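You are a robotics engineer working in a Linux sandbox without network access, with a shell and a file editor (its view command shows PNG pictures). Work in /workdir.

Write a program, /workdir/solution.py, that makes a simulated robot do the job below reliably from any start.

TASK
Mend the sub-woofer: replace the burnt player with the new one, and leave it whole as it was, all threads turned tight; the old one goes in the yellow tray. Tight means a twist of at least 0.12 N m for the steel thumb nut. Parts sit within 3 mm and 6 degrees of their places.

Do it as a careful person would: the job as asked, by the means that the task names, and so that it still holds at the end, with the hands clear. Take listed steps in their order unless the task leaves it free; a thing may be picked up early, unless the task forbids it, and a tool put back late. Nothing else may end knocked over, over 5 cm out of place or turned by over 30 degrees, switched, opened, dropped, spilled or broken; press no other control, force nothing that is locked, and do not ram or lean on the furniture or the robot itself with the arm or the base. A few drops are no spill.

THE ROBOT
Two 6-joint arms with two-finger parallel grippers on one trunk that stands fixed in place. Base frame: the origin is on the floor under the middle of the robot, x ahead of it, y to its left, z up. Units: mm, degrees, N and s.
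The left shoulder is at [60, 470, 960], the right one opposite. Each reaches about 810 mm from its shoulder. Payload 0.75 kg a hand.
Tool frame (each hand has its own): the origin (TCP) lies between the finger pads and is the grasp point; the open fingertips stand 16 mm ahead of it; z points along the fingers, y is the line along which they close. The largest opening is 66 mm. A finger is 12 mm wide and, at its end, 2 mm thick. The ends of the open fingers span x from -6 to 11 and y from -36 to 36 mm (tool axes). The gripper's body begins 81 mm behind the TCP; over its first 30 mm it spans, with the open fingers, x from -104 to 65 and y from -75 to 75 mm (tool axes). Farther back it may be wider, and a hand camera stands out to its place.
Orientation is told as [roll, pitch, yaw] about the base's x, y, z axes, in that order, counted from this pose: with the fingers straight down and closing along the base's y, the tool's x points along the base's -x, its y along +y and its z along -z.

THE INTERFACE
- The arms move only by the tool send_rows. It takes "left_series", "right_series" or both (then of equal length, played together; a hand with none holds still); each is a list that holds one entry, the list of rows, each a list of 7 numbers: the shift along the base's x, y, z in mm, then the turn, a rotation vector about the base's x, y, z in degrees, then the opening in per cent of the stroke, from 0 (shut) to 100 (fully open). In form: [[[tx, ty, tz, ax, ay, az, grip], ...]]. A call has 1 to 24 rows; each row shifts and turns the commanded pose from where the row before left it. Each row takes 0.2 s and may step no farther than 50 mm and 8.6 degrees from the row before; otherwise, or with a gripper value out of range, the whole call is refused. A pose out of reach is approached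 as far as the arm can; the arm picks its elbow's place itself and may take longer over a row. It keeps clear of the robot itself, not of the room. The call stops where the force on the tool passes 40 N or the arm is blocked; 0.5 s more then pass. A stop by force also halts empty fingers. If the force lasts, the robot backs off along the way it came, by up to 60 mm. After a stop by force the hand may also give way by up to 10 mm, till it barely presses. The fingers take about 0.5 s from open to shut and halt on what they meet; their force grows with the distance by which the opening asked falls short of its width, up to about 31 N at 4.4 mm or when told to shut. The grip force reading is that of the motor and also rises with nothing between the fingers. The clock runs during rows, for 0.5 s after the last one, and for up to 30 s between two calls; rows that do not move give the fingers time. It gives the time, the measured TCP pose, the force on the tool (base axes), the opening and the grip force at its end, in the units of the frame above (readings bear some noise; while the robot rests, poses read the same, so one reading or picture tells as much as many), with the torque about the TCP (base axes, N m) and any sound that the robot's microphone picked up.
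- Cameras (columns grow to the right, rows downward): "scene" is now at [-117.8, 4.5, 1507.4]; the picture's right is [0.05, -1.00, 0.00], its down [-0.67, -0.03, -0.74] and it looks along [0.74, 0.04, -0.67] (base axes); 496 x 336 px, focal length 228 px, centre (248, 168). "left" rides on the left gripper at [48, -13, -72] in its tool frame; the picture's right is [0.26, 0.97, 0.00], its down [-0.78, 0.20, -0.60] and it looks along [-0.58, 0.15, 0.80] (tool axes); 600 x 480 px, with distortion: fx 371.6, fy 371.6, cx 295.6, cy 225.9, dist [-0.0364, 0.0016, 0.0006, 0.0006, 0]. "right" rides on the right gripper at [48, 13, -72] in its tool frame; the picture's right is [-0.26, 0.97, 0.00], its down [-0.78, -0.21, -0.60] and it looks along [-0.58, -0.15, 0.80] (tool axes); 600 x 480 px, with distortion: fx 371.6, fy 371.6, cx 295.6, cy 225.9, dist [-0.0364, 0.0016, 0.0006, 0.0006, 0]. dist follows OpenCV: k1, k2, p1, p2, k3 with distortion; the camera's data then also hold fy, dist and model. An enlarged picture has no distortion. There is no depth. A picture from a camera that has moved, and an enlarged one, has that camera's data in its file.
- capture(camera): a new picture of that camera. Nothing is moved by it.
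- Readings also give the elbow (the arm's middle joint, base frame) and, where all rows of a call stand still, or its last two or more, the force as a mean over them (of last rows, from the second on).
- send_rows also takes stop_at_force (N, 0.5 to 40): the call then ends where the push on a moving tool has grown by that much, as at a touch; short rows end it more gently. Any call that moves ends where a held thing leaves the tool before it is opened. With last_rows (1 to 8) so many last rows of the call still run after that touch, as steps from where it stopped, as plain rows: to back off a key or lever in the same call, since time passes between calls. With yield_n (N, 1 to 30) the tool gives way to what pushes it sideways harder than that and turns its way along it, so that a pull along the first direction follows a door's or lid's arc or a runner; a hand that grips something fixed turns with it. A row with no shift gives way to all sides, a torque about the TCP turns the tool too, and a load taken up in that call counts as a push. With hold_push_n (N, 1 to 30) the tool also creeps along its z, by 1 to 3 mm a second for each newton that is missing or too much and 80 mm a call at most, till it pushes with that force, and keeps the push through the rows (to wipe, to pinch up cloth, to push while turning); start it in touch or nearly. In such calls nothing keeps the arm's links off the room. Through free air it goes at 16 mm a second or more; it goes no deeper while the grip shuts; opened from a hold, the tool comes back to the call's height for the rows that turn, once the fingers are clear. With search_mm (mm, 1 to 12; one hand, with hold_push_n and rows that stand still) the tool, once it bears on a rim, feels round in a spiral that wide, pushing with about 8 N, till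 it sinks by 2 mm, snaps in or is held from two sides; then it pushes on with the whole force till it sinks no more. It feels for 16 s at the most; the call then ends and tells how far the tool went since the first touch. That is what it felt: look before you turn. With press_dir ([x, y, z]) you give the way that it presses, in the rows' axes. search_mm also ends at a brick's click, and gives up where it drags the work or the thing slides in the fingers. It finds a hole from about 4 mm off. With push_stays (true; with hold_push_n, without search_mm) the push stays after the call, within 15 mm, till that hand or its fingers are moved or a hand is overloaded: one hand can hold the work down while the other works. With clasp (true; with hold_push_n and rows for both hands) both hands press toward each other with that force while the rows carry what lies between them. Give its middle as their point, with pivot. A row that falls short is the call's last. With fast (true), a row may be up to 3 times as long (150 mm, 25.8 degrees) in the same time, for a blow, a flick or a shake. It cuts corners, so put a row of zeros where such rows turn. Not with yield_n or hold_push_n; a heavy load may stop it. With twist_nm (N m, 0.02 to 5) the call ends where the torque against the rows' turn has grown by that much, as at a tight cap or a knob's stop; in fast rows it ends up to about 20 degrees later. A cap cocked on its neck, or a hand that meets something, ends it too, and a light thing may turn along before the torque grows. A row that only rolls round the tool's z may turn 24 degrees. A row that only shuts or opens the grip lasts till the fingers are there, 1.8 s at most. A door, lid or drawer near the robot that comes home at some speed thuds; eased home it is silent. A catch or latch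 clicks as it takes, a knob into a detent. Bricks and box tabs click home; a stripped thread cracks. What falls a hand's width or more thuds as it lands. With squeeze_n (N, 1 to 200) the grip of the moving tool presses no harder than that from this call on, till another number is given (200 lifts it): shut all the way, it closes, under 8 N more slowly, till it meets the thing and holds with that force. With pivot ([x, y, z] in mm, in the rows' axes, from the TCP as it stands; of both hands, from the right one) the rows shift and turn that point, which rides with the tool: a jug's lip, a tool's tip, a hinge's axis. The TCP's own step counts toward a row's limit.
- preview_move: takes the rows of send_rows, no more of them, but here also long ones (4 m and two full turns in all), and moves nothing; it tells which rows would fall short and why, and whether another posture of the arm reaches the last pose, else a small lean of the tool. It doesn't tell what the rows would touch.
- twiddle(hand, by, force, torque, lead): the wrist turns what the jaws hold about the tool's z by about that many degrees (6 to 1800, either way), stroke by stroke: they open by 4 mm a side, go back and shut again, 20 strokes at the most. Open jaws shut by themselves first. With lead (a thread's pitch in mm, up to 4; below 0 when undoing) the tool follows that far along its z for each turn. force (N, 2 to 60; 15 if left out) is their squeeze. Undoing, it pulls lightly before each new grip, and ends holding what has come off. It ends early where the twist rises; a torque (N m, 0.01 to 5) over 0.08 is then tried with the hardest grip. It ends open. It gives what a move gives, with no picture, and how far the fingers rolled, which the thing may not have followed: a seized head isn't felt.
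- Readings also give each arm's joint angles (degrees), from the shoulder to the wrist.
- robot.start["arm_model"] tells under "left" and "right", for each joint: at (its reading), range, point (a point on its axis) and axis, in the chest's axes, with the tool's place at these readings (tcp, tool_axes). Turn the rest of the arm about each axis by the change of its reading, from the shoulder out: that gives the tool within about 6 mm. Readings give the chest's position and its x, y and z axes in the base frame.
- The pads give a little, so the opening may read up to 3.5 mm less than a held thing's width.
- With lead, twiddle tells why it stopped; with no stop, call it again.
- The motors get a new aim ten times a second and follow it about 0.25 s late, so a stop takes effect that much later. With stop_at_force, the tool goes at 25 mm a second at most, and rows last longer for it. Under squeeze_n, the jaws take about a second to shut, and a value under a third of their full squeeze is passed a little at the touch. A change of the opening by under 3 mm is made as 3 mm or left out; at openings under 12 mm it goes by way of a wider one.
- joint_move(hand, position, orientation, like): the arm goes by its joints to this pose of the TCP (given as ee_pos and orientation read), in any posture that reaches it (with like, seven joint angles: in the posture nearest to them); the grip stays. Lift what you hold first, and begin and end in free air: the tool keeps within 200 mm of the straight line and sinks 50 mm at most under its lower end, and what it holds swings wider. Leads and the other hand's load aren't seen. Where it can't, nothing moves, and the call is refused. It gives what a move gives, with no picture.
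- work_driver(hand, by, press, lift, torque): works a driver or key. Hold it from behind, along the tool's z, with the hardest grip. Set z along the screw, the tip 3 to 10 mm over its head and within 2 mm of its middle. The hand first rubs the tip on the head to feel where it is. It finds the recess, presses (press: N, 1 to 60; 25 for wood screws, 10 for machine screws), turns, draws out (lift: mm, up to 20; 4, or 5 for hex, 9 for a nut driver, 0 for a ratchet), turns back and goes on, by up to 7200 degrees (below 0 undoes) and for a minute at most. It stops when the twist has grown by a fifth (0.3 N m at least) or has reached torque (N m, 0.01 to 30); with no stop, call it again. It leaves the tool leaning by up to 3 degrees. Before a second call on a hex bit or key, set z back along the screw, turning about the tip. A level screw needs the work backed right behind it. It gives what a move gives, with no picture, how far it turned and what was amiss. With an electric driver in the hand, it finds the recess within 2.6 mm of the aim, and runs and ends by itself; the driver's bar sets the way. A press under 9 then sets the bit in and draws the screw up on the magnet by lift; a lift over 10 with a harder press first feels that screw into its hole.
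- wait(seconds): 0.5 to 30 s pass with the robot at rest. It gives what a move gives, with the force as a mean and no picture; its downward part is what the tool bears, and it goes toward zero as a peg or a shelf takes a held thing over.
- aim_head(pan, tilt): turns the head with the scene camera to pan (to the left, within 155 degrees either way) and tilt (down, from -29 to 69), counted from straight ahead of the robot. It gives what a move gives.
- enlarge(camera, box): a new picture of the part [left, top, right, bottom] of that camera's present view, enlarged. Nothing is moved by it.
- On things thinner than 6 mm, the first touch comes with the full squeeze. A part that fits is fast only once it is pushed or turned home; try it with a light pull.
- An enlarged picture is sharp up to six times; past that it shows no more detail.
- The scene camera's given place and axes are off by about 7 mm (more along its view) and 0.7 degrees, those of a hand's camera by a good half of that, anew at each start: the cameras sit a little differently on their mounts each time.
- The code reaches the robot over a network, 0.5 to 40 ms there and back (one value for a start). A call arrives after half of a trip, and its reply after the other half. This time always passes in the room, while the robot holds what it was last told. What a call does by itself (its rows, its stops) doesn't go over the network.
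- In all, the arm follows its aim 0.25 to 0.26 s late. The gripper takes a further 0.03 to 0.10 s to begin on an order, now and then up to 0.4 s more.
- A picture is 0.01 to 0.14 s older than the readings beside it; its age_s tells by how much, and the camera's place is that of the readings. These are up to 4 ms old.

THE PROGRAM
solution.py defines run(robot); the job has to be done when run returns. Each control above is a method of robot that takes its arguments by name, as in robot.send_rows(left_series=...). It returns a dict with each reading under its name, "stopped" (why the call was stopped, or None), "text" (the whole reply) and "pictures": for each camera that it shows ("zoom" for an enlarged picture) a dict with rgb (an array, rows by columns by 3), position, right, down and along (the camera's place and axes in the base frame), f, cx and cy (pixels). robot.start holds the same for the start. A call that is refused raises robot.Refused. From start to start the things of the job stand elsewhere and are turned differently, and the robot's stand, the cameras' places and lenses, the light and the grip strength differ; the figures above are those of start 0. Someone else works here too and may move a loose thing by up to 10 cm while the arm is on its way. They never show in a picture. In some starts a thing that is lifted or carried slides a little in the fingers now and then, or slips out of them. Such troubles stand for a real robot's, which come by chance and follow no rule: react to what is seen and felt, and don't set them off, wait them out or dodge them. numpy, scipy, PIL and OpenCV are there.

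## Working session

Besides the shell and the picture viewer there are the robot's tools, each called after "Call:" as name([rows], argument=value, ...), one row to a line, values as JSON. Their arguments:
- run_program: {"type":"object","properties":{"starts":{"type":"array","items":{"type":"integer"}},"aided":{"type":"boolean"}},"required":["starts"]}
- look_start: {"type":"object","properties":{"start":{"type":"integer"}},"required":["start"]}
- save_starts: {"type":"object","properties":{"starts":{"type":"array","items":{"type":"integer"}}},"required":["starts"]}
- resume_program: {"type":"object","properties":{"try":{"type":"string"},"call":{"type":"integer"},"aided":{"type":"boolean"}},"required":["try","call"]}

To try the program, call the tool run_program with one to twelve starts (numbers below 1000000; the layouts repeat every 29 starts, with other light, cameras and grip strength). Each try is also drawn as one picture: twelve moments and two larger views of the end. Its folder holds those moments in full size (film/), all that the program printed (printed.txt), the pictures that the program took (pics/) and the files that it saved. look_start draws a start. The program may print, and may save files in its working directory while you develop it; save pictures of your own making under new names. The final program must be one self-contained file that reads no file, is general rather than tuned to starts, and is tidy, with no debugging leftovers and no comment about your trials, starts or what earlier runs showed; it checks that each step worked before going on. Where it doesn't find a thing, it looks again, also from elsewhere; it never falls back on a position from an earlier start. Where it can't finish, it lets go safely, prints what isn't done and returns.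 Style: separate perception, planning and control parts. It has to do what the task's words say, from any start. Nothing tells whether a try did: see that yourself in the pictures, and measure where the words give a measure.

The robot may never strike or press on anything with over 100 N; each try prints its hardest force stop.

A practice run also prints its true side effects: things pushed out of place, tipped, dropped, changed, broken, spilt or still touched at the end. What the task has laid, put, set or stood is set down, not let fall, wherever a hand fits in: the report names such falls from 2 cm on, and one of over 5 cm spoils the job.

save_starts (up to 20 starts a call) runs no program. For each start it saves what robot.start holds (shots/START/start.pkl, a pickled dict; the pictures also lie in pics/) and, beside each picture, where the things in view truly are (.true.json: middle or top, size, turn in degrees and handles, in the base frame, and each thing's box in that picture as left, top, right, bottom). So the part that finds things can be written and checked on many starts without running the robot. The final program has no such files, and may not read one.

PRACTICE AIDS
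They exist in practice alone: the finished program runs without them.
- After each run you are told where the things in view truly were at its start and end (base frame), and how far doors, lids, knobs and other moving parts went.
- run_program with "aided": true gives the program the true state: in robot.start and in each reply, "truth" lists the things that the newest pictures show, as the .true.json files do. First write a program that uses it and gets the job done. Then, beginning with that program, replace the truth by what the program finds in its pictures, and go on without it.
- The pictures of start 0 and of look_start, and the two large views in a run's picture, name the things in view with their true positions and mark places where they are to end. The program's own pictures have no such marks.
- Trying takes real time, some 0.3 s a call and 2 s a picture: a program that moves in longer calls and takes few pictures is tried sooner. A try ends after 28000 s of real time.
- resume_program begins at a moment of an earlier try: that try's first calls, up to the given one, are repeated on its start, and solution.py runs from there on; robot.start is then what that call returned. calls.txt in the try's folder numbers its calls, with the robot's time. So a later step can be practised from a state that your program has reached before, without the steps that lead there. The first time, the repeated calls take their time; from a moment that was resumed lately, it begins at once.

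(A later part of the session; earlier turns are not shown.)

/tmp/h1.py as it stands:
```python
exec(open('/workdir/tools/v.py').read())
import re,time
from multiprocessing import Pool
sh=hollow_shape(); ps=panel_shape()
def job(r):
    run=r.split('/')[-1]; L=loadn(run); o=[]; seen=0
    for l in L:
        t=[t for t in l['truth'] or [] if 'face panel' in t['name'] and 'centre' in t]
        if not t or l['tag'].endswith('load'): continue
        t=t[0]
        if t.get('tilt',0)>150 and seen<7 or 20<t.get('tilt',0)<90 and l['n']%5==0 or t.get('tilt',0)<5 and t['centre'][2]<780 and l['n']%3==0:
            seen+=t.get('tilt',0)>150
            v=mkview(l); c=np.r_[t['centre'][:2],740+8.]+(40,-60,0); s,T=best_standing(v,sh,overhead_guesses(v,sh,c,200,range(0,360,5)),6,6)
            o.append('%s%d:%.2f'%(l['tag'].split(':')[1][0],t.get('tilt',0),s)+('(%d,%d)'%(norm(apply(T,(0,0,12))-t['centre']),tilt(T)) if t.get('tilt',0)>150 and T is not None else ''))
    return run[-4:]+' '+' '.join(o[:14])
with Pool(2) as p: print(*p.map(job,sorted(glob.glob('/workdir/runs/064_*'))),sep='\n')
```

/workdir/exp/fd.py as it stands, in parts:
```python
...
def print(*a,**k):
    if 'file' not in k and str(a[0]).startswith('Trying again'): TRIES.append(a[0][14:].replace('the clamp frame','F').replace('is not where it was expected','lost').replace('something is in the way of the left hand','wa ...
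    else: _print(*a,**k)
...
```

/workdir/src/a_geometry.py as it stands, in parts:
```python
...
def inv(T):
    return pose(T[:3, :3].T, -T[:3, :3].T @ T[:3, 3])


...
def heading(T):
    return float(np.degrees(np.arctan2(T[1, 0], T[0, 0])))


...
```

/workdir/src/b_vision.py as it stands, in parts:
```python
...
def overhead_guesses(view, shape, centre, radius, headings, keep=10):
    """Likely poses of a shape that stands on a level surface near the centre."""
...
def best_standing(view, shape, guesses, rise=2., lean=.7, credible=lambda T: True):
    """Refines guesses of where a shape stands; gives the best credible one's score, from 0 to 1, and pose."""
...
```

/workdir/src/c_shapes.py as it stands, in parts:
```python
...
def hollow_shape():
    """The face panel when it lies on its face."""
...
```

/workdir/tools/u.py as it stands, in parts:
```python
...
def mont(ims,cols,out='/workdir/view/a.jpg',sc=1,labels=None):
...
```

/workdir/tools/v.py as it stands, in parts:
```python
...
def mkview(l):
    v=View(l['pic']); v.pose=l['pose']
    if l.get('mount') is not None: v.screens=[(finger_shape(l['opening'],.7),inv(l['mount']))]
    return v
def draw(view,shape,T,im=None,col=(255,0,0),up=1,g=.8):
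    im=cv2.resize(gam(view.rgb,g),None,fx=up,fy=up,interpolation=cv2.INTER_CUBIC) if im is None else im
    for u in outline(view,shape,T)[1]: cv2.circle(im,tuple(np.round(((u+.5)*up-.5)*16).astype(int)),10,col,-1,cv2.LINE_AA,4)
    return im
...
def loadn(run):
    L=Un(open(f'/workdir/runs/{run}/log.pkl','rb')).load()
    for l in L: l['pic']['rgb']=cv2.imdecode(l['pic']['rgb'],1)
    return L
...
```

```bash
cd /workdir && cat src/i_eyes.py; sed -n 1,215p src/j_skills.py
```

```text
# ======================================================================================
# Looking: taking pictures from the right places, and keeping the beliefs up to date
# ======================================================================================

TABLE_GUESS = 740.
FOUND, SURE = .42, .6  # the least scores at which a thing counts as seen, and as found where it wasn't expected


class Eyes:
    def __init__(self, robot, bench, hands, calibration):
        self.robot, self.bench, self.hands, self.calibration = robot, bench, hands, calibration
        self.scene_fix = np.eye(4)  # brings the scene camera into line with the hands

    # ---- pictures

    def zoomed(self, camera, view, points):
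        """An enlarged picture of these points (camera frame), if they are in the camera's view."""
        pixels, size = view.project(points), (view.width, view.height)
        low, high = np.clip(pixels.min(0), 0, size), np.clip(pixels.max(0), 0, size)
        if (high - low).min() < 20:
            return view
        return View(self.robot.enlarge(camera=camera, box=[int(value) for value in (*low, *high)])["pictures"]["zoom"])

    def scene(self, centre, reach):
        view = View(self.robot.capture(camera="scene")["pictures"]["scene"])
        corners = centre + grid((-1, 1), (-1, 1), (0, 1)) * np.r_[np.broadcast_to(reach, 2), 40]
        view = self.zoomed("scene", view, apply(inv(self.scene_fix @ view.read), corners))
        view.pose = self.scene_fix @ view.read
        return view

    def through(self, hand, of_load=False):
        view, mount = View(self.robot.capture(camera=hand.side)["pictures"][hand.side]), self.calibration.mount(hand.side)
        view.pose = hand.pose @ mount
        view.screens.append((finger_shape(hand.opening, .7), inv(mount)))
        if hand.load and not of_load:
            view.screens.append((hand.load.shape, inv(mount) @ hand.load.local))
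        return view

    def look_at(self, hand, target, distance, roll=0., lean=0.):
        tool = viewpoint(hand.arm, hand.told_mount, target, distance, roll, lean)
        while apply(tool, TIP * UP)[2] < self.bench.table + CRUISE + 10:
            distance += 10
            tool = viewpoint(hand.arm, hand.told_mount, target, distance, roll, lean)
        hand.grip = 100.
        hand.travel(tool)
        return self.through(hand)

    def views_around(self, centre):
        """Views for a search, nearest first, each with the middle and the radius of what it covers."""
        for hand in self.hands.values():
            hand.retire()
        centre = np.r_[centre[:2], self.bench.table]
        tiles = sorted(grid((330, 560), np.arange(-460, 461, 230), [centre[2]]), key=lambda tile: norm(tile - centre))
        for tile in [centre] + tiles:
            yield self.scene(tile, 170), tile, 135
        for tile in [centre] + tiles[:6]:
            for hand in sorted(self.hands.values(), key=lambda hand: norm(tile - hand.arm.shoulder)):
                if 330 < norm(tile - hand.arm.shoulder) < 800 and not hand.load:
                    view = self.look_at(hand, tile, 340)
                    hand.retire()
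                    yield view, tile, 150

    # ---- the sub-woofer

    def spot_woofer(self, view, centre, radius, rise):
        shape = self.bench.assembly()
        score, T = best_standing(view, shape, overhead_guesses(view, shape, centre, radius, range(0, 360, 4)), rise)
        return level(T) if score > FOUND - .07 else None

    def survey(self):
        """Finds the things of the job, gauges both arms against the sub-woofer and maps the table."""
        for hand in self.hands.values():
            hand.restate_aim()
            hand.retire()
        for pan in (0, 35, -35):
            self.robot.aim_head(pan=pan, tilt=52)
            middle = apply(spin(pan), (460, 0, TABLE_GUESS))
            wide = self.scene(middle, (280, 600))
            box = self.spot_woofer(wide, middle, 400, 3)
            if box is not None:
                box = self.spot_woofer(self.scene(apply(box, DECK * UP), 150), box[:3, 3], 40, 5)
            if box is not None:
                break
        else:
            raise Mishap("the sub-woofer was not found")
        self.calibration.state[-4:] = *box[:3, 3], heading(box)
        for hand in sorted(self.hands.values(), key=lambda hand: norm(box[:3, 3] - hand.arm.shoulder)):
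            self.gauge(hand)
        self.scene_fix = self.calibration.box() @ inv(box) @ self.scene_fix
        wide.pose = self.scene_fix @ wide.read
        middle[2] = self.bench.table
        for part in (self.bench.tray, self.bench.new):
            self.seek(part, part.pose[:3, 3] if self.spot(wide, part, middle, 400) else middle)
        self.bench.ground = ground_map(wide, self.bench.resting(), self.bench.table)

    def gauge(self, hand):
        """Learns where the camera sits from the fingers, then the arm's errors from several views."""
        stations = (280, 0, 0), (230, 55, 5), (230, -55, 5), (190, 0, 25), (170, 0, 0)
        best = 0.
        for station in stations:
            self.look_at(hand, apply(self.calibration.box(), PANEL_TOP * UP), *station)
            views, shapes = [], []
            for opening in (36, Hand.STROKE):
                hand.set_grip(opening)
                views.insert(0, View(self.robot.capture(camera=hand.side)["pictures"][hand.side]))
                shapes.insert(0, finger_shape(hand.opening))
            score, seen = fit_fingers(views, shapes, inv(hand.told_mount))
            if score > best:
                best, self.calibration.mounts[hand.side] = score, inv(seen)
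            if best > .6:
                break
        for station in stations:
            self.sight(hand, self.look_at(hand, apply(self.calibration.box(), PANEL_TOP * UP), *station), 0)
        hand.retire()

    def sight(self, hand, view=None, doubt=1.5):
        """Measures the sub-woofer from a hand's camera. It may have slid by `doubt` mm, or been moved."""
        whole, shape, calibration = view or self.through(hand), self.bench.assembly(), self.calibration
        view = whole.behind(part for part in self.bench.parts if part.carrier is self.bench.woofer and not part.seated)
        frame = inv(calibration.mount(hand.side))

        def best_fit(reach):
            expected = inv(view.pose) @ calibration.box()
            starts = [expected] + (swivel_guesses(view, shape, expected, reach) if reach else [])
            return max((refine(view, shape, expected, frame, (20, 20, 20, 6, 6, 6) if not doubt else (8, 8, 3, 1, 1, 4), start)
                        for start in starts), key=lambda fit: fit.merit)

        fit = best_fit(0)
        if fit.merit < .62 or not doubt:
            fit = best_fit(70)
        if fit.merit < FOUND:
            box = self.spot_woofer(view, calibration.box()[:3, 3], 140, 2)
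            if box is not None:
                calibration.move_box(box)
                fit = best_fit(20)
        if fit.merit < FOUND:
            raise Lost(self.bench.woofer)
        sighting = hand.side, hand.read, hand.joints, fit, frame
        calibration.doubt_box(doubt, doubt / 2)
        if calibration.surprise(*sighting) > 6:
            calibration.doubt_box(15, 6)
        calibration.learn(*sighting)
        whole.pose = hand.pose @ calibration.mount(hand.side)
        return whole

    def inspect(self, hand):
        """Measures the sub-woofer from where all of it is in view."""
        self.sight(hand, self.look_at(hand, apply(self.calibration.box(), PANEL_TOP * UP), 210))

    # ---- loose parts

    def accept(self, view, part, guesses, rise, lean=.7, least=FOUND):
        """Takes the best of the guesses for the part's place, if the picture bears it out.
        Less will do where it is just as believed, so that a part may be half hidden."""
        def credible(T):
            facing = T[:3, 2] @ unit(view.pose[:3, 3] - T[:3, 3])  # seen edge-on, a flat part suits any straight line
            return part not in self.bench.flat or facing > .35 and self.bench.may_rest(part, T)

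        others = [other.pose[:3, 3] for other in self.bench.resting(part) if other.width == part.width]
        guesses = [guess for guess in guesses if all(norm(guess[:3, 3] - other) > 14 for other in others)]
        score, T = best_standing(view, part.shape, guesses, rise, lean, credible)
        unmoved = T is not None and part.pose is not None and norm(gap(T, part.pose)[:6 if part.period else 3]) < 4
        if score < least - .12 * unmoved:
            return False
        T = level(T) @ slope(T) if part in self.bench.flat else level(T)
        if part.pose is not None and part.period < 360:
            change = heading(T) - heading(part.pose)
            T = T @ spin((wrap(change, part.period) if part.period else 0) - change)
        aboard = T[2, 3] > self.bench.table + DECK - 10 and part is not self.bench.panel
        part.place(T, self.bench.woofer if aboard else None)
        return True

    def spot(self, view, part, centre, radius):
        """Looks for a part that stands within the radius of the centre and at its level, or that lies as before."""
        guesses = overhead_guesses(view, part.shape, centre, radius, np.arange(0, part.period or 1, 5))
        if part.pose is not None:
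            guesses.append(level(pose(part.pose[:3, :3], np.r_[part.pose[:2, 3], centre[2]])))
        if part not in self.bench.flat:
            return self.accept(view, part, guesses, .3)
        return self.accept(view, part, guesses + guesses_near(view, part.shape, part.pose), 1, 2, (FOUND + SURE) / 2)

    def search(self, view, part, centre, radius):
        """Looks for a part at every level over a place of the table, and for a flat one also askew."""
        if part not in self.bench.flat:
            return any(self.spot(view, part, centre + floor * UP, radius) for floor in self.bench.floors(part))
        if part is self.bench.panel and self.overturned(view, centre, radius):
            return True
        centres = [centre + height * UP for height in (0, 28, 55, DECK + 2, DECK + 25)]
        guesses = askew_guesses(view, part.shape, centres, radius, np.arange(0, part.period, 5))
        return self.accept(view, part, guesses, 10, 8, SURE)

    def overturned(self, view, centre, radius):
        """Tells whether the face panel lies on its face near a place of the table."""
        hollow = self.bench.hollow
        guesses = overhead_guesses(view, hollow.shape, centre + 8 * UP, radius + 80, range(0, 360, 5))
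        if not self.accept(view, hollow, guesses, 6, 6, SURE):
            return False
        self.bench.panel.place(hollow.pose @ OVERTURN)
        return True

    def confirm(self, hand, part):
        """Measures a thing from close by, where it is believed to be."""
        view = self.through(hand)
        if self.bench.woofer in (part, part.carrier):
            view = self.sight(hand, view).behind(player for player in (self.bench.old, self.bench.new) if player.seated)
        loose = part is not self.bench.woofer and not part.seated
        if loose and not self.accept(view, part, guesses_near(view, part.shape, part.pose), 2):
            raise Lost(part)

    def locate(self, hand, part):
        """Looks for a part from well above the place where it was last seen."""
        place = self.bench.footing(part)
        if not self.spot(self.look_at(hand, place + part.height * UP, 200 + part.half[0]), part, place, 120):
            raise Lost(part)

    def review(self, near):
        """Has the scene camera check the loose things that someone may have moved to or from a place."""
        for part in (self.bench.tray, self.bench.new):
            place = self.bench.footing(part)
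            if part.carrier is None and norm(place - near) < 300 and not self.spot(self.scene(place, 170), part, place, 120):
                self.seek(part, place)

    def find_again(self, part):
        """Looks for a thing that has gone: first from over its last place, then everywhere."""
        bench, place = self.bench, part.pose[:3, 3]
        hand = min(self.hands.values(), key=lambda hand: norm(hand.pose[:3, 3] - place))
        if hand.load:
            return self.seek(part, place)
        if part is not bench.panel and norm(bench.off_seat(part)[:2]) < 30 and self.in_seat(hand, part):
            return
        centre = np.r_[place[:2], bench.table]
        stations = (0, 0), (60, 10), (-60, 10)
        views = (self.look_at(hand, centre + 50 * UP, 230 + part.half[0], *station) for station in stations)
        if not any(self.search(view, part, centre, 120) for view in views):
            self.seek(part, place)
        off = bench.off_seat(part)
        if norm(off[:2]) < 12 and (not part.period or part is bench.panel and off[2] < 6):
            bench.seat(part, THREAD_LENGTH * (part in bench.nuts))

    def in_seat(self, hand, part):
        """Finds the sub-woofer anew, and tells whether the part is in its seat there."""
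        bench, place = self.bench, part.pose
        try:
            view = self.sight(hand, self.look_at(hand, np.r_[place[:2, 3], bench.table + DECK], 190))
        except Lost:
            self.seek(bench.woofer, place[:3, 3])
            return True
        if part is bench.woofer:
            return True
        if not part.seated:
            bench.seat(part, THREAD_LENGTH * (part in bench.nuts))
        score, T = best_standing(view, part.shape, [part.pose])
        if score < FOUND - .1 or norm(gap(T, part.pose)[:3]) > 3:
            part.place(place)
        return part.seated

    def seek(self, part, near):
        """Searches the whole table for a thing."""
        for view, centre, radius in self.views_around(near):
            if part is self.bench.woofer:
                box = self.spot_woofer(view, centre, radius + 100, 2)
                if box is not None:
                    return self.calibration.move_box(box)
            elif self.search(view, part, centre, radius):
                return
        raise Mishap(f"the {part.name} was not found")

    def check_load(self, hand, part, held, standing=False):
        """How a part sits between the fingers. One view tells little of its depth, but while the
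        part is still standing its height is known, and later it can only have slid downward."""
        view, camera = self.through(hand, of_load=True), inv(self.calibration.mount(hand.side))
        pads = shift(1.5, 0, TIP - 4)
        if standing:
            spread, starts = (2.5, .6, .15, .4, .6, 1.5), grid((0, -3, 3), [0], [0], [0])
        elif part is self.bench.panel:
            spread, starts = (1, .3, 2, 2, 5, 4), grid([0], (0, 3), (0, -5, 5), (0, -3, 3, -6, 6))
        elif part.period:
            spread, starts = (2, .3, 2, 1, 5, 1.5), grid((0, -3, 3), (0, 3, 6), (0, -5, 5), [0])
        else:
            spread, starts = (.3, .2, 1, .2, .4, 1), grid([0], (0, 2.5, 5), [0], [0])
        starts = [camera @ pads @ motion((x, 0, z, 0, swing, roll)) @ inv(pads) @ held for x, z, swing, roll in starts]
        fit = max((refine(view, part.shape, camera @ held, camera @ pads, spread, start) for start in starts),
                  key=lambda fit: fit.merit)
        return inv(camera) @ fit.T if fit.merit > .37 else held


# ======================================================================================
# Control: handling the parts
# ======================================================================================

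STROKE_TURN = 44.  # what the fingers can turn a nut by without touching the player
TIGHT = .12  # N m


class Skills:
    def __init__(self, bench, hands, eyes, planner):
        self.bench, self.hands, self.eyes, self.planner = bench, hands, eyes, planner

    def call_hand(self, side):
        for hand in self.hands.values():
            if hand.side != side:
                hand.retire()
        return self.hands[side]

    # ---- picking and placing

    def grasp(self, hand, part, hold):
        """Shuts the fingers on a part, with the tool at `hold` in the part's frame."""
        over = max(part.height - part.hold[2], 8)
        hand.grip = 100 * part.gape / Hand.STROKE
        hand.travel(shift(z=over + 18) @ part.pose @ hold)
        if part is not self.bench.hollow:  # its walls hide its marks from a leaning hand
            self.eyes.confirm(hand, part)
        goal, across = part.pose @ self.planner.deepened(hand.arm, part, hold), 1.3 if part.period else .8
        if part.gape < part.width + 10:
            hand.settle(shift(z=over + 4) @ goal, across, 3)
            across = 2.2
        hand.settle(goal, across, 1.2)
        hand.set_grip(part.clench)
        if not -2 < hand.opening - part.width < 4:
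            hand.set_grip(part.gape)
            raise Lost(part)

    def size_up(self, hand, part, hold):
        """Measures how a part that is still standing sits in the shut fingers."""
        slid = apply(inv(hand.pose) @ part.pose, part.hold) - apply(inv(hold), part.hold)
        part.gripped = self.eyes.check_load(hand, part, shift(slid[0], 0, slid[2]) @ inv(hold), standing=True)

    def lift(self, hand, part, height):
        """Draws the grasped part straight up by a height, and takes it along."""
        if height > 0 and not hand.pull(height, 16, height + 3):
            raise Mishap(f"the {part.name} does not come off")
        if hand.opening < part.width - 4:
            raise Lost(part)
        part.place(hand.pose @ part.gripped, hand)
        hand.load = part
        hand.rise(15)

    def pick(self, hand, part, hold):
        stance = part.leg.stance
        self.planner.shunned.append(part.pose @ stance @ hold)
        self.grasp(hand, part, stance @ hold)
        part.local = part.local @ stance
        self.size_up(hand, part, hold)
        self.lift(hand, part, part.depth + 1 if part.seated else 5)
        self.planner.shunned.pop()

    def unplug(self, hand, part, hold):
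        """Pulls a push fit off. If the cabinet starts to come along, the other hand holds it down."""
        self.grasp(hand, part, hold)
        self.size_up(hand, part, hold)
        start = hand.pose
        if not hand.pull(6, 34):
            with self.held_down(hand, part):
                if not hand.pull(6, 36, 6):
                    raise Mishap(f"the {part.name} does not come off")
                hand.ease()
        self.lift(hand, part, part.depth + 1 + hand.miss(start)[2])

    @contextmanager
    def held_down(self, puller, part):
        helper = next(hand for hand in self.hands.values() if hand is not puller)
        spot = self.planner.steadying(helper.arm, part, puller.pose)
        near, far = shift(z=10) @ spot, shift(z=10) @ spot @ shift(z=-110)
        helper.grip = 0.
        helper.travel(far)
        try:
            helper.glide(near)
            helper.free_lag = gap(helper.aim, helper.read)
            if abs(helper.sink(spot)) > 5:
                raise Mishap("the sub-woofer's top was not felt")
            helper.bear_down(28)
            yield
        finally:
            helper.lift_off(near)
            helper.glide(far)
            helper.restate_aim()
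            helper.grip = 100.
            helper.retire()

    def offer(self, hand, base, target, depth=0., aside=(0, 0)):
        """Lowers the load onto a target that rides on `base`; gives how high over it the load stopped."""
        part = hand.load
        relative = inv(base.pose) @ target if base else None
        hand.travel(shift(z=depth + 22) @ target @ inv(part.local),
                    [T @ inv(part.local) for T in self.planner.waypoints(part, target)])
        part.local = self.eyes.check_load(hand, part, part.gripped)
        if base:
            if part is not self.bench.panel and base is not self.bench.tray:
                self.eyes.confirm(hand, base)
            target = base.pose @ relative
        goal = target @ inv(part.local) @ shift(*aside)
        hand.settle(shift(z=depth + 5) @ goal, .4 if depth and base is self.bench.woofer else 1.5, 2)
        return hand.sink(goal, steer_above=depth - 2)

    def mate(self, part, places, depth, play, prices=0.):
        """Lowers a part onto its mates till it is within `play` of one of its places; gives the hand."""
        woofer = self.bench.woofer
        hand, target = self.bring(part, lambda: woofer.pose @ np.array(places), prices, self.unplug)
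        place = inv(woofer.pose) @ target
        for aside in ((0, 0), (0, 0), (1.5, 0), (-1.5, 0), (0, 1.2), (0, -1.2))[:4 if part.period else 6]:
            if self.offer(hand, woofer, woofer.pose @ place, depth, aside) < play:
                return hand
            hand.rise(depth + 5)
        self.put_aside(part)
        raise Mishap(f"the {part.name} does not go into its place")

    def push_home(self, hand, part, spot):
        """Presses on a spot of a part with the shut fingertips; tells whether it is home."""
        tools = part.pose @ grasps(part)[0]
        goal = pose(tools[np.abs(hand.arm.roll(tools)).argmin(), :3, :3], apply(part.pose, spot)) @ shift(-2, 0, -TIP)
        hand.grip = 0.
        hand.travel(shift(z=20) @ goal)
        hand.settle(shift(z=6) @ goal, 1.5, 2)
        hand.sink(goal)
        home = hand.press(33) or hand.miss(goal)[2] > -1
        hand.rise(25)
        return home

    def let_go(self, hand, part):
        hand.set_grip(part.gape)
        hand.rise(max(part.height - part.hold[2], 8) + 20)

    def release(self, hand, carrier):
        part = hand.load
        hand.ease(0)
        part.place(level(part.pose), carrier)
        hand.load = None
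        self.let_go(hand, part)
        if tilt(hand.pose) < 165:
            self.eyes.look_at(hand, apply(part.pose, part.height * UP), 160)

    def bring(self, part, goals, prices=0., loosen=None):
        """Gets a part into a hand that can put it at one of the goals(); gives the hand and that goal."""
        for _ in range(4):
            leg = self.planner.leg(part, goals(), prices)
            hand = self.call_hand(leg.side)
            if part.carrier is None:
                self.eyes.locate(hand, part)
                leg = self.planner.leg(part, goals(), prices)
                hand = self.call_hand(leg.side)
            if not part.held:
                part.leg = leg
                (loosen if part.seated and loosen else self.pick)(hand, part, leg.grasp)
                leg = self.planner.leg(part, goals(), prices)
            if leg.last:
                return hand, leg.target
            self.set_down(hand, None, leg.target)
        raise Mishap(f"the {part.name} could not be passed on")

    def set_down(self, hand, base, target):
        part = hand.load
        if abs(self.offer(hand, base, target, base.height if base is self.bench.tray else 0)) > 7.5:
            self.planner.shunned.append(target @ part.leg.grasp)
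            raise Mishap(f"the place for the {part.name} is not free")
        self.release(hand, base if base is self.bench.woofer else None)
        self.eyes.confirm(hand, part)

    def put_aside(self, part):
        """Sets a held part down on the nearest free place of the table."""
        spots = self.planner.free_spots(part, range(0, 360, 20), 15, 20)
        hand, spot = self.bring(part, lambda: spots, [norm(gap(spot, part.pose)[:2]) / 10 for spot in spots])
        self.set_down(hand, None, spot)

    def turn_over(self):
        """Stands the overturned face panel on its edge, leaning so far that it tips face up as the hand draws out."""
        hollow, panel = self.bench.hollow, self.bench.panel
        with suppress(Lost):
            if not hollow.held:
                self.eyes.locate(self.call_hand(self.planner.worker), hollow)
            places, prices = self.planner.tipping_places()
            hand, target = self.bring(hollow, lambda: places, prices)
            with suppress(Mishap):
                self.offer(hand, None, target)
            hand.ease(0)
            hollow.place(target)
            hand.load, way = None, unit(target[:3, 2] * (1, 1, 0))
            hand.set_grip(hollow.gape)
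            hand.glide(shift(*DRAW_OUT[0] * way + DRAW_OUT[1] * UP) @ hand.pose)
            hand.rise(60)
            panel.place(shift(*target[:3, 3] + 60 * way) @ level(target) @ OVERTURN)
        self.eyes.find_again(panel)
        if tilt(panel.pose) > 90:
            raise Mishap("the face panel still lies on its face")

    # ---- the sub-woofer as a whole

    def slide(self, goal):
        """Slides the closed sub-woofer over the table by the ring of its port."""
        woofer = self.bench.woofer
        side, hold = self.planner.slide(goal)
        hand = self.call_hand(side)
        self.grasp(hand, woofer, hold)
        hold = inv(woofer.pose) @ hand.pose
        try:
            hand.ease()
            hand.drag(goal @ hold)
            hand.ease()
        finally:
            self.eyes.calibration.move_box(hand.pose @ inv(hold))
        hand.set_grip(woofer.gape)
```

```bash
cd /workdir && cat src/h_hand.py; sed -n 1,100p src/c_shapes.py; cat tools/v.py tools/show2.py
```

```text
# ======================================================================================
# Control: one hand
# ======================================================================================

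STILL = np.zeros(6)


class Hand:
    """The joints are soft and sticky. The tool stops at a repeatable place only if it comes down
    to it the same way each time, and it follows small shifts much better than small turns."""
    STROKE = 66.
    STIFFNESS = np.array([43, 265, 227, 78, 37, 10.])  # of the joints, in N m for a radian
    SAG, DRAG = 5., 12.  # the loads, in N, by which the tool hangs under its aim at rest, and going up
    ROLL_FRICTION = .04  # N m

    def __init__(self, robot, side, calibration):
        self.robot, self.side, self.calibration = robot, side, calibration
        self.arm = calibration.arms[side]
        self.note(robot.start)
        self.told_mount = inv(self.arm.tool) @ View(robot.start["pictures"][side]).read
        calibration.mounts[side] = self.told_mount
        self.grip, self.load, self.sounds = 100., None, ""
        self.aim = moved(self.read, self.SAG * self.give())  # the pose that the rows have commanded
        self.free_lag = STILL  # how the aim differed from the tool when that last came down in free air
        self.slanted = 0.  # the strain that the aim is set aside for

    # ---- readings

    def note(self, reply):
        angles = reply[self.side + "_orientation"]
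        self.read = pose(Rotation.from_euler("xyz", angles, degrees=True).as_matrix() @ FINGERS_DOWN,
                         reply[self.side + "_ee_pos"])
        self.joints = np.array(reply[self.side + "_joint angles"], float)[Kinematics.MOVING]
        self.opening = float(reply[self.side + "_grip_width"])
        self.force = np.array(reply.get(self.side + "_mean force", reply[self.side + "_force"]), float)
        self.twist = -self.read[:3, 2] @ reply[self.side + "_torque"] - self.ROLL_FRICTION  # against a clockwise turn

    @property
    def pose(self):
        return self.calibration.tool(self.side, self.read, self.joints)

    @property
    def strain(self):
        """How far the aim pulls upward on the tool, in mm."""
        return self.aim[2, 3] - self.read[2, 3] - self.free_lag[2]

    def give(self):
        """How the aim has to leave the tool for each newton of a plumb pull."""
        J = self.arm.jacobian(self.joints)
        return J @ np.degrees(np.degrees(J[2]) / 1000 / self.STIFFNESS)

    def miss(self, goal):
        """The way from the fingertips, or from the foot of their load, to where they are at the goal."""
        point = self.load.local[:3, 3] if self.load else TIP * UP
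        return apply(goal, point) - apply(self.pose, point)

    def reading_for(self, goal):
        """What the tool will read when it truly is at the goal."""
        joints = self.joints.copy()
        for waypoint in route(self.arm, self.read, goal, 0)[3::4]:
            joints = self.arm.solve(waypoint, joints)
        read = goal
        for _ in range(3):
            joints = self.arm.solve(within_reach(self.arm, read), joints)
            read = read @ inv(self.calibration.tool(self.side, read, joints)) @ goal
        return within_reach(self.arm, read)

    # ---- moves through free air

    def send(self, steps, grips=None):
        grips = [self.grip] * len(steps) if grips is None else grips
        rows = [[float(value) for value in step] + [float(grip)] for step, grip in zip(steps, grips)]
        self.grip = grips[-1]
        for first in range(0, len(rows), 24):
            try:
                reply = self.robot.send_rows(**{self.side + "_series": [rows[first:first + 24]]})
            except self.robot.Refused as refusal:
                raise Mishap(f"a move was refused: {refusal}") from refusal
            self.note(reply)
            self.sounds += " ".join(line for line in reply["text"].splitlines() if line.startswith("heard"))
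            short = re.search(r"row (\d+).*short by", reply["text"])
            for step in steps[first:first + (int(short[1]) - 1 if short else 24)]:
                self.aim = moved(self.aim, step)
            if reply["stopped"]:
                self.aim, self.free_lag, self.slanted = pose(self.aim[:3, :3], self.read[:3, 3]), STILL, 0.
                if norm(gap(self.aim, self.read)) > 3:
                    self.aim = self.read
            if self.load and self.opening < self.load.width - 6:
                part, self.load = self.load, None
                part.place(part.pose)
                raise Lost(part)
            if reply["stopped"] or short:
                raise Mishap(reply["stopped"] or "a move fell short")

    def follow(self, aims, pause=1):
        aims = [self.aim] + aims
        self.send([step for here, there in zip(aims, aims[1:]) for step in split(gap(there, here), 48)] + [STILL] * pause)

    def run_up(self, aim):
        """The pose over an aim from which every joint takes up its play on the way down."""
        outward = self.arm.outward(aim[:3, 3])
        return within_reach(self.arm, shift(*(25 * UP - 2 * outward + 3 * np.cross(UP, outward))) @ aim, 2)

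    def come_down(self, way, aim):
        self.follow(way + [moved(aim, gap(way[-1], aim) * share) for share in (1, .6, .25, 0)], 2)
        self.free_lag, self.slanted = gap(self.aim, self.read), 0.

    def travel(self, goal, via=()):
        """Goes to a pose by way of others, at a height at which hand and load pass over everything."""
        hanging = TIP
        if self.load:
            hanging = max(TIP, self.pose[2, 3] - apply(self.load.pose, np.concatenate(self.load.shape.corners))[:, 2].min())
        height = self.calibration.box()[2, 3] + CRUISE + hanging + self.read[2, 3] - self.pose[2, 3] + 10
        change = gap(goal, self.pose)
        if norm(change[:2]) < 8 and norm(change[3:]) < 8:
            height = 0
        aim = self.reading_for(goal)
        stops = [self.aim, *[shift(z=height - T[2, 3]) @ T for T in map(self.reading_for, via)], self.run_up(aim)]
        self.come_down([T for here, there in zip(stops, stops[1:]) for T in route(self.arm, here, there, height)], aim)

    def settle(self, goal, across=.5, along=1.5):
        """Comes down to a nearby goal again and again, with a better aim each time, till it is there.
        The landings scatter, so it gets less choosy as it goes on."""
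        wanted = self.reading_for(goal)
        for attempt in range(11):
            miss, twist, leeway = self.miss(goal), gap(wanted, self.read)[3:], .12 * attempt
            askew = attempt < 3 and (norm(twist[:2]) > 1.2 or abs(twist[2]) > .7)
            if attempt and self.force[2] > 7:
                if miss[2] < -3.5:
                    raise Mishap(f"something is in the way of the {self.side} hand")
                goal = shift(z=-miss[2]) @ goal
                miss[2] = (self.force[2] - 5) / 3
            if attempt and not askew and norm(miss[:2]) < across + leeway and abs(miss[2]) < along + leeway:
                return
            aim = moved(self.aim, gap(wanted, self.read)) if askew else shift(*miss * max(1 - attempt / 6, .4)) @ self.aim
            aim = within_reach(self.arm, aim, 3)
            top = self.run_up(aim)
            self.come_down([moved(self.aim, gap(top, self.aim) / 2), top], aim)
        for _ in range(8):
            if abs(self.miss(goal)[2]) > along + 1:
                self.inch(np.clip(self.miss(goal)[2], -3, 4), goal)

    def glide(self, goal):
        """Goes straight to a nearby place without turning."""
        start = apply(self.pose, TIP * UP)
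        for point in np.linspace(start, start + self.miss(goal), int(norm(self.miss(goal)) / 25) + 2)[1:]:
            self.send(split(np.r_[point - apply(self.pose, TIP * UP), 0, 0, 0], 10) + [STILL])

    def rise(self, height):
        strain = self.DRAG * self.give()[2]
        start = moved(self.aim, self.slant(strain) + np.r_[0, 0, max(strain - self.strain, 0), 0, 0, 0])
        self.follow([within_reach(self.arm, shift(z=z) @ start, 3) for z in np.linspace(0, height, int(height / 8) + 2)])

    def withdraw(self):
        """Lets go of what it isn't carrying, and rises clear of the work."""
        if not self.load and self.grip * self.STROKE / 100 < max(self.opening - 2, 1):
            self.ease()
            self.set_grip(self.opening + 10)
        depth = self.calibration.box()[2, 3] + CRUISE + TIP - self.pose[2, 3]
        if depth > 0:
            self.rise(min(depth, 45))
        self.restate_aim()

    def restate_aim(self):
        """Rows only tell changes, and a stop leaves the commanded pose in doubt; this makes it known."""
        angles = Rotation.from_matrix(self.aim[:3, :3] @ FINGERS_DOWN).as_euler("xyz", degrees=True)
        with suppress(self.robot.Refused):
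            self.note(self.robot.joint_move(hand=self.side, position=self.aim[:3, 3].tolist(), orientation=angles.tolist(),
                                            like=np.insert(self.joints, 2, 0).tolist()))

    def retire(self):
        """Goes out of the way of the other arm and of the scene camera."""
        side = np.sign(self.arm.shoulder[1])
        goal = pose(FINGERS_DOWN, self.arm.shoulder + (190, -40 * side, 130))
        if norm(gap(goal, self.pose)[:3]) > 40:
            self.travel(goal)

    # ---- moves in touch

        self.send([STILL], [float(np.clip(100 * opening / self.STROKE, 0, 100))])

    def slant(self, strain):
        """The step aside that makes a plumb force of a strain."""
        give, change, self.slanted = self.give(), strain - self.slanted, strain
        return change * give / give[2] * (1, 1, 0, 1, 1, 1)

    def ease(self, lift=SAG):
        """Takes back what the hand presses or pulls with. With no lift, it just stays in touch."""
        self.slanted = lift * self.give()[2]
        self.send(split(self.free_lag + lift * self.give() - gap(self.aim, self.read), 8) + [STILL])

    def inch(self, height, toward=None):
        """A short step up or down, steered toward the plumb line through a pose unless that strains the elbow."""
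        aside = np.zeros(2) if toward is None else np.clip(.6 * self.miss(toward)[:2], -1, 1)
        outward = self.arm.outward(self.read[:3, 3])[:2]
        push = self.force[:2] @ outward
        if abs(push) > 14:
            aside += outward * (push / 40 - aside @ outward)
        strain = self.strain + height / 2 if abs(self.strain) > 3 or height > 0 else 0
        self.send([np.r_[aside, height, 0, 0, 0] + self.slant(strain), STILL])

    def sink(self, goal, steer_above=0.):
        """Goes down over the goal till it bears lightly, or is 8 mm under it; gives the height left."""
        drag, self.sounds = np.clip(self.force[2], 2, 6), ""
        for _ in range(30):
            height = -self.miss(goal)[2]
            if self.force[2] > drag + 4 or self.strain < -8 or height < -8:
                break
            self.inch(-4 if height > 6 else -2.5, goal if height > steer_above and self.strain > -3 else None)
        return -self.miss(goal)[2]

    def press(self, force):
        """Presses down with up to that force; tells whether something has snapped home."""
        while self.force[2] < force and norm(self.force) < 35 and self.strain > -60 and "snap" not in self.sounds:
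            self.inch(-3 if self.force[2] < 24 else -1.5)
        return "snap" in self.sounds

    def pull(self, height, force, yielding=2.5):
        """Draws straight up with up to that force; tells whether the thing has come free by that height.
        It eases off where more than the thing's own weight has come along by `yielding` mm."""
        start, self.sounds = self.pose, ""
        self.ease()
        while self.force[2] > -force and self.strain < 75:
            self.inch(3, start)
            risen = -self.miss(start)[2]
            if self.force[2] < -11 and "pop" not in self.sounds:
                if risen > yielding:
                    break
            elif risen >= height:
                return True
        self.ease()
        return "pop" in self.sounds

    def bear_down(self, force):
        """Presses on what the fingertips touch with about that force, or as hard as the arm gets to."""
        with suppress(Mishap):
            for _ in range(10):
                if self.force[2] < force - 2:
                    self.send(split(-min(force - self.force[2], 7) * self.give(), 8) + [STILL] * 2)

    def lift_off(self, goal):
        """Leaves what it bears on till it is as high as the goal; a stretched arm trails far behind its aim."""
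        self.ease()
        for _ in range(12):
            if self.miss(goal)[2] > 0:
                self.inch(5, goal)

    def drag(self, goal):
        """Takes what it grips along over the table. Across the arm, the aim has to run far ahead for that."""
        way = unit(self.miss(goal) * (1, 1, 0))
        for _ in range(60):
            miss, across = self.miss(goal) * (1, 1, 0), np.cross(UP, self.arm.outward(self.read[:3, 3]))
            if miss @ way < 3:
                return
            if norm(self.force[:2]) > 28 or norm(gap(self.aim, self.read)[:2]) > 70:
                break
            step = .4 * (miss - way * (miss @ way)) + way * min(miss @ way, 6)
            step += across * (step @ across) + UP * np.clip((self.SAG + 1) * self.give()[2] - self.strain, -5, 5)
            self.send(split(np.r_[step, gap(goal, self.pose)[3:] * (.3, .3, .6)], 5))
        raise Mishap("what the hand drags is stuck")

    def stroke(self, angle, end, count=1, shares=(.5, .5, 0)):
        """Opens, rolls back by the angle, grips and turns by these shares of it toward the pose `end`.
        Angles run anticlockwise from above. Along the closing line the aim follows the force, not the eye."""
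        miss, askew, closing = self.miss(end), gap(end, self.pose)[3:], self.pose[:3, 1]
        outward, push = self.arm.outward(self.read[:3, 3]), self.force * (1, 1, 0) * min(1, 8 / norm(self.force + 1e-6))
        push -= outward * (push @ outward) * (1 - np.sqrt(np.clip(self.arm.slack(self.read) / 150, 0, 1)))
        miss = .5 * (miss - closing * (miss @ closing)) + .07 * push
        fix = np.r_[np.clip(miss, -4, 4), np.clip(.5 * askew, -3, 3) * (norm(askew) > 1.5)]
        roll = np.r_[0, 0, 0, -moved(self.aim, fix)[:3, 2] * angle]
        steps = [share * roll for share in (0, 0, -.5, -.5, 0, *shares)] * count
        steps[1] = fix
        self.send(steps, ([100 * 28 / self.STROKE] * 4 + [0.] * (1 + len(shares))) * count)

    def wind(self, angle, notable):
        """Rolls clockwise by a small angle; gives the twist that the gripped thing then takes.
        A notable twist is the mean of several readings."""
        self.send([np.r_[0, 0, 0, self.aim[:3, 2] * angle]])
        twists = [self.twist]
        while len(twists) < 6 and np.mean(twists) > notable - .03 / len(twists):
            self.send([STILL])
            twists.append(self.twist)
        return np.mean(twists)


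def split(six, pace):
    """A move as rows of at most that many mm, and of a turn that a row allows."""
    count = int(max(1, np.ceil(norm(six[:3]) / pace), np.ceil(norm(six[3:]) / 8.4)))
    return [six / count] * count


# ======================================================================================
# Perception: what the things look like. Each has its origin in the middle of its underside
# and its x along its length; in the sub-woofer, x points to the bass port.
# ======================================================================================

TIP = 16.  # from the TCP to the fingertips
DECK, TUBE_TOP, PANEL_TOP = 110., 116.5, 142.  # the board under the face panel, the port's tube in it, and that panel
SHAFTS = [(-76., 38.), (-40., 38.), (-4., 38.)]
STUDS = [(-83., -38.), (23., -38.)]
CRADLE = (-30., -38.)
PORT = (62., 0.)
TRAY_FLOOR = 4.
THREAD_PITCH, THREAD_LENGTH = .8, 5.2
OVERTURN = pose(turn((180, 0, 0)), (0, 0, 32))  # between the face panel and the hollow that it is when overturned


def finger_shape(opening, grown=0.):
    shape = Shape(.8)
    for side in (-1, 1):
        y = opening / 2 - .09
        front, rear, outer = np.array([[7.2, side * y, TIP], [-2.6, side * y, TIP - .19], [7.2, side * (y + 2.06), TIP]])
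        for start, end in ((rear, rear + 40 * np.array([-.358, side * .1, -1])), (front, rear),
                           (outer + 30 * np.array([.202, side * .438, -1]), outer)):
            inset = .5 * unit(end - start)
            shape.line(start + inset, end - inset, -side)
        normals = np.array([[0, 0, 1], [1, 0, .202], [-1, 0, .358], [0, -side, -.1], [0, side, .438], [0, 0, -1]])
        shape.hull(normals, (normals * [front, front, rear, front, outer, -80 * UP]).sum(1) + grown)
        y0, y1 = sorted((side * (y + 4), side * (y + 30)))
        shape.block(0, 28, y0, y1, -70, -36)
    return shape


def cabinet_shape():
    shape = Shape(2.)
    shape.rect(-104.6, 104.6, -74.6, 74.6, DECK)
    shape.block(-104.5, 104.5, -74.5, 74.5, 0, DECK)
    shape.block(-50, 50, -83, -74.5, 10, 100)
    shape.rect(-90.1, 13.4, 15.6, 61.8, 111.3, -1)
    shape.circle(*PORT, TUBE_TOP, 20.4, -1)
    shape.post(*PORT, DECK, TUBE_TOP, 24)
    for x, y in SHAFTS:
        shape.circle(x, y, 125.8, 8, 1)
        shape.post(x, y, DECK, 125.8, 8)
        shape.post(x, y, 135, 153, 3, -1)
    for x, y in STUDS:
        shape.post(x, y, 112, 133, 2.4, 0)
    for x, y in grid((-97, 97), (-67, 67)):
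        shape.block(x - 4.5, x + 4.5, y - 4.5, y + 4.5, DECK, 117.5)
    ribs = Shape(2.)
    for x, y, dx, dy in ((0, 17.1, 42, 1.5), (0, -17.1, 42, 1.5), (44.15, 0, 1.5, 15), (-44.15, 0, 1.5, 15)):
        ribs.rect(x - dx, x + dx, y - dy, y + dy, 0, -1)
        ribs.block(x - dx, x + dx, y - dy, y + dy, 0, 4)
    return shape.join(ribs, (*CRADLE, DECK))


def panel_shape():
    shape = Shape(2.5)
    shape.rect(-105, 105, -75, 75, 32)
    shape.block(-105, 105, -75, 75, -1, 32)
    for y in (12, 5, -2, -9):
        shape.rect(-90, 0, y - 2.5, y, 32, -1)
    shape.rect(-67.5, 7.5, -50.5, -25.5, 32, -1)
    for x, y in SHAFTS:
        shape.circle(x, y, 32, 5, -1)
    shape.circle(*PORT, 40, 29)
    shape.circle(*PORT, 40, 24.9)
    shape.circle(*PORT, 30.1, 21.5, -1)
    shape.post(*PORT, 32, 40, 29)
    shape.bore(*PORT, 30, 40, 24.9)
    shape.paint(GREY, grid((-97, 20, 97), (-65, 20, 65)), 32)
    return shape


def hollow_shape():
    """The face panel when it lies on its face."""
    shape = Shape(2.5)
    shape.rect(-105, 105, -75, 75, 32)
    shape.rect(-103, 103, -73, 73, 2, 1)
    shape.rect(-67.5, 7.5, 25.5, 50.5, 2, -1)
    shape.circle(*PORT, 2, 21.5, -1)
    for x, y in SHAFTS:
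        shape.circle(x, -y, 2, 5, -1)
    for side in (-1, 1):
        shape.block(-105, 105, *sorted((73 * side, 75 * side)), 0, 32)
        shape.block(*sorted((103 * side, 105 * side)), -75, 75, 0, 32)
    shape.paint(GREY, grid((-85, 20, 90), (-55, 10, 60)), 2)
    return shape


def knob_shape():
    shape = Shape(1.2)
    shape.circle(0, 0, 15, 8)
    shape.circle(0, 0, 13.7, 8.9)
    shape.circle(0, 0, 0, 8.9, -1)
    shape.post(0, 0, 0, 13.7, 8.9, -1)
    shape.post(0, 0, 13.7, 15, 8)
    shape.paint(DARK, ring(5.5, 8), 15)
    return shape


import sys,glob; sys.path[:0]=['/workdir/tools']
from u import *
exec(''.join(open(f).read() for f in sorted(glob.glob('/workdir/src/*.py'))))
def mkview(l):
    v=View(l['pic']); v.pose=l['pose']
    if l.get('mount') is not None: v.screens=[(finger_shape(l['opening'],.7),inv(l['mount']))]
    return v
def draw(view,shape,T,im=None,col=(255,0,0),up=1,g=.8):
    im=cv2.resize(gam(view.rgb,g),None,fx=up,fy=up,interpolation=cv2.INTER_CUBIC) if im is None else im
    for u in outline(view,shape,T)[1]: cv2.circle(im,tuple(np.round(((u+.5)*up-.5)*16).astype(int)),10,col,-1,cv2.LINE_AA,4)
    return im
def ortho(v,T,x0,x1,y0,y1,z,S=3,g=1):
    X,Y=np.meshgrid(np.arange(x0,x1,1/S),np.arange(y1,y0,-1/S)); uv=v.project(apply(T,np.dstack([X,Y,X*0+z]))).astype(np.float32)
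    o=gam(cv2.remap(v.rgb,uv[...,0],uv[...,1],cv2.INTER_CUBIC),g); st=20 if S<4 else 10
    for x in range(-200,201,st):
        if x0<x<x1: cv2.putText(o,str(x),(int((x-x0)*S)-10,o.shape[0]-3),0,.35,(255,0,255))
        for y in range(-200,201,st): cv2.circle(o,(int((x-x0)*S),int((y1-y)*S)),1,(255,0,255),-1)
    for y in range(-200,201,st): cv2.putText(o,str(y),(1,int((y1-y)*S)+4),0,.35,(255,0,255))
    return o
def truthpose(l,name,k=0):
    t=[t for t in l['truth'] if name in t['name'] and 'centre' in t][k]; return shift(*t['centre'][:2],t['foot_top_z'][0])@spin(t['yaw']+90)
def bundle(make,par,views,Ts,widths=(4,3,2,1.5,1,1),tie=None,ps=(10,3)):
    """fits shape parameters (dict) and per-view poses"""
    keys=list(par); x=np.array([par[k] for k in keys],float)+1e-3*np.arange(len(keys)); x0=x.copy(); Ts=list(Ts); n=len(x); tie=tie or list(range(len(views)))
    def allp(x,eye):
        s=make(**dict(zip(keys,x))); h=s.hides; s.hides=lambda p,e:np.zeros(len(p),bool); return s.edges(eye),h
    for wd in widths:
        m=max(tie)+1; H=np.diag(np.r_[np.full(n,1/25),np.tile([ps[0]**-2.]*3+[ps[1]**-2.]*3,m)]); b=np.r_[(x0-x)/25,np.zeros(6*m)]; sh=[]
        for v,T,i in zip(views,Ts,tie):
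            eye=inv(T)[:3,3]; (P,D,S),h=allp(x,eye); Pc=apply(T,P); uv=v.project(Pc); t=unit(v.project(apply(T,P+.1*D))-uv); nn=np.c_[t[:,1],-t[:,0]]
            ok=~h(P,eye)&v.inside(uv)&~v.screened(Pc)&(Pc[:,2]>15)
            if ok.sum()<5: sh.append(0); continue
            d,w=nearest_edges(v,uv[ok],nn[ok],S[ok],wd*(v.focal[0]/370)**.7); sh.append(w.mean()); J=np.zeros((ok.sum(),len(b)))
            f=lambda Q:((v.project(apply(T,Q))-uv)*nn).sum(1)[ok]/1e-5
            for k in range(n): J[:,k]=f(allp(x+1e-5*np.eye(n)[k],eye)[0][0])
            for k in range(6): J[:,n+6*i+k]=f(apply(motion(1e-5*np.eye(6)[k]),P))
            H+=J.T@(J*w[:,None]); b+=J.T@(w*d)
        dx=np.linalg.solve(H,b); x+=dx[:n]; Ts=[T@motion(dx[n+6*i:n+6*i+6]) for T,i in zip(Ts,tie)]
    sd=np.sqrt(np.diag(np.linalg.inv(H))); print(' '.join('%s=%.2f(%.2f)'%a for a in zip(keys,x,sd)),np.round(sh,2))
    return make(**dict(zip(keys,x))),Ts
class Un(pickle.Unpickler):
    def persistent_load(s,i): return globals()[i]
def loadn(run):
    L=Un(open(f'/workdir/runs/{run}/log.pkl','rb')).load()
    for l in L: l['pic']['rgb']=cv2.imdecode(l['pic']['rgb'],1)
    return L
def nview(l):
    v=View(l['pic']); v.pose=l['pose']; v.screens=l['screens']; return v
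def shown(l):
    v=nview(l); im=gam(v.rgb,.8).copy()
    for (sh,T),c in zip(l['fits'][::-1],((255,0,0),(0,0,255),(255,0,255))): draw(v,sh,T,im,c)
    return im
Shape.bores=[]
exec(open('/workdir/tools/v.py').read())
# show2.py run:call ... : pictures with fits from several runs
C={}; S=[]
for a in sys.argv[1:]:
    r,n=a.split(':'); C.setdefault(r,None); C[r]=C[r] or loadn(r); S.append([l for l in C[r] if l['n']<=int(n)][-1])
mont([shown(l) for l in S],min(len(S),3 if len(S)!=4 else 2),sc=.7 if len(S)>2 else 1,labels=[a[4:] for a in sys.argv[1:]])
```

```bash
cd /workdir && sed -i "s/run=r.split('\/')\[-1\]; L=loadn(run)/run=r.split('\/')[-1]\n    if not os.path.exists(r+'\/log.pkl'): return run\n    L=loadn(run)/; s/^import re,time/import re,time,os/" /tmp/h1.py && sed -i 's/L=loadn(run); o=\[\]; seen=0/L=loadn(run); o=[]; seen=0/' /tmp/h1.py && time python3 /tmp/h1.py
```

```text
3103 l0:0.20 l0:0.25 l48:0.22 s48:0.17 s48:0.16 l48:0.22 r48:0.14 l48:0.23 s48:0.16 s48:0.14 s48:0.00 l48:0.19 l48:0.11
3105 l177:0.71(8,3) l177:0.51(10,3) l177:0.49(10,5) s177:0.62(18,2) s177:0.64(17,2) s177:0.56(19,2) s177:0.53(34,5)
3107 l48:0.20 s48:0.16 s48:0.16 s48:0.00 l48:0.13 l0:0.22 s51:0.17 s51:0.23 r51:0.18 r51:0.18 l51:0.20 s51:0.19 s51:0.13 l51:0.16
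3109 l177:0.69(1,3) l177:0.59(5,1) l177:0.52(3,6) s177:0.63(9,1) s177:0.63(7,1) s177:0.68(6,1) s177:0.16(107,1)
3111 l48:0.21 s48:0.12 s48:0.00 l48:0.10 l48:0.26 s48:0.18 s48:0.12 r48:0.21 l48:0.19 l48:0.17 l48:0.21
064_start3114
3116 l0:0.19 l35:0.23 l35:0.19 l0:0.21 l48:0.18 s48:0.10 l0:0.20 l0:0.12 l0:0.15
3118 l176:0.45(6,2) l176:0.49(9,5) l176:0.40(2,5) s176:0.61(18,4) s176:0.60(28,5) s176:0.65(11,4) s176:0.13(164,3)
3121 l0:0.24 l0:0.29 l177:0.67(7,3) l177:0.61(9,2) l177:0.57(7,5) s177:0.72(10,3) s177:0.73(10,3) s177:0.18(191,2) s177:0.14(167,3)
3124 l175:0.59(11,4) l175:0.45(4,0) l175:0.54(6,8) s175:0.74(12,5) s175:0.75(12,5) s175:0.17(197,2) s175:0.74(12,5)
3127 l48:0.14 l0:0.20 l35:0.20 l0:0.28 l173:0.54(10,4) l173:0.53(5,4) l173:0.17(118,7) s173:0.36(11,2) s173:0.37(9,3) s173:0.42(10,2) s173:0.16(212,3)
3130 l44:0.27 s44:0.19 l0:0.27 l0:0.25 l0:0.31 s48:0.17 s48:0.13 l0:0.20 l40:0.17 l0:0.32 l0:0.28 l45:0.19 s45:0.13 l0:0.40
real	0m31.595s
user	0m58.811s
sys	0m0.731s
```

```bash
cd /workdir && cat > /tmp/h2.py <<'E'
exec(open('/workdir/tools/v.py').read())
sh=hollow_shape(); ims=[]; labs=[]
for run in ('3105','3118','3124','3127'):
    L=loadn('064_start'+run); seen=0
    for l in L:
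        t=[t for t in l['truth'] or [] if 'face panel' in t['name'] and 'centre' in t]
        if not t or l['tag'].endswith('load') or t[0].get('tilt',0)<150: continue
        t=t[0]; seen+=1
        if seen>1: break
        v=mkview(l); c=np.r_[t['centre'][:2],748.]; s,T=best_standing(v,sh,overhead_guesses(v,sh,c,100,range(0,360,5)),6,6)
        ims.append(draw(v,sh,inv(v.pose)@T)); labs.append(run+' %.2f'%s); print(run,t,l['n'],T[:3,3].round(1),heading(T))
mont(ims,2,sc=1,labels=labs)
E
python3 /tmp/h2.py; cat src/b_vision.py | sed -n 1,400p | grep -n "^def \|^class \|    def " 
```

```text
3105 {'name': 'sub-woofer face panel', 'centre': [380.0, 461.0, 758.0], 'size': [150.0, 210.0, 40.0], 'yaw': -3.0, 'tilt': 177, 'foot_top_z': [732.0, 784.0]} 260 [375.1 466.5 739. ] -91.97852584592597
3118 {'name': 'sub-woofer face panel', 'centre': [377.0, 429.0, 766.0], 'size': [150.0, 210.0, 40.0], 'yaw': 2.0, 'tilt': 176, 'foot_top_z': [737.0, 795.0]} 256 [376.2 428.7 747.9] -88.63989100732009
3124 {'name': 'sub-woofer face panel', 'centre': [349.0, 361.0, 764.0], 'size': [150.0, 210.0, 40.0], 'yaw': -4.0, 'tilt': 175, 'foot_top_z': [735.0, 792.0]} 332 [355.6 360.6 748.2] -93.87732325607082
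3127 {'name': 'sub-woofer face panel', 'centre': [303.0, 388.0, 762.0], 'size': [150.0, 210.0, 40.0], 'yaw': 35.0, 'tilt': 173, 'foot_top_z': [732.0, 793.0]} 490 [302.1 389.8 743.6] -55.62473126827029
5:class View:
8:    def __init__(self, picture):
21:    def project(self, points):
31:    def pixels(self, points):
35:    def rays(self, pixels):
40:    def inside(self, pixels, border=3):
43:    def screened(self, points):
51:    def behind(self, parts):
57:    def silhouettes(self):
63:    def overhead(self, xs, ys, level):
80:def colours(rgb, white):
89:def gradients(rgb, blur):
94:def edge_maps(rgb, cell):
108:class Shape:
114:    def __init__(self, step):
120:    def _add(self, points, tangents, sign):
125:    def line(self, start, end, sign=0):
131:    def rect(self, x0, x1, y0, y1, z, sign=0):
136:    def circle(self, x, y, z, radius, sign=0):
140:    def paint(self, tint, places, z):
144:    def hull(self, normals, offsets):
148:    def block(self, x0, x1, y0, y1, z0, z1):
152:    def post(self, x, y, z0, z1, radius, sign=None):
159:    def bore(self, x, y, z0, z1, radius):
163:    def join(self, other, place):
172:    def hides(self, points, eye):
192:    def edges(self, eye):
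211:class Fit:
214:    def __init__(self, T, weights, covariance):
220:def outline(view, shape, T):
230:def nearest_edges(view, pixels, normals, signs, width):
250:def refine(view, shape, prior, frame, spread, start=None, widths=(6, 4, 3, 2, 1.5, 1, 1, 1)):
272:def sectors(normals, signs):
279:def thinned(count, most):
283:def swivel_guesses(view, shape, T, reach, rolls=(-5, 0, 5), keep=8, cell=3):
307:def colour_match(view, shape, T):
320:class Stencil:
323:    def __init__(self, view, shape, centre, radius, cell=3):
341:    def flattened(self, points):
345:    def scores(self, R):
353:    def place(self, cell):
357:def overhead_guesses(view, shape, centre, radius, headings, keep=10):
366:def guesses_near(view, shape, T):
372:def askew_guesses(view, shape, centres, radius, headings, keep=150):
393:def best_standing(view, shape, guesses, rise=2., lean=.7, credible=lambda T: True):
```

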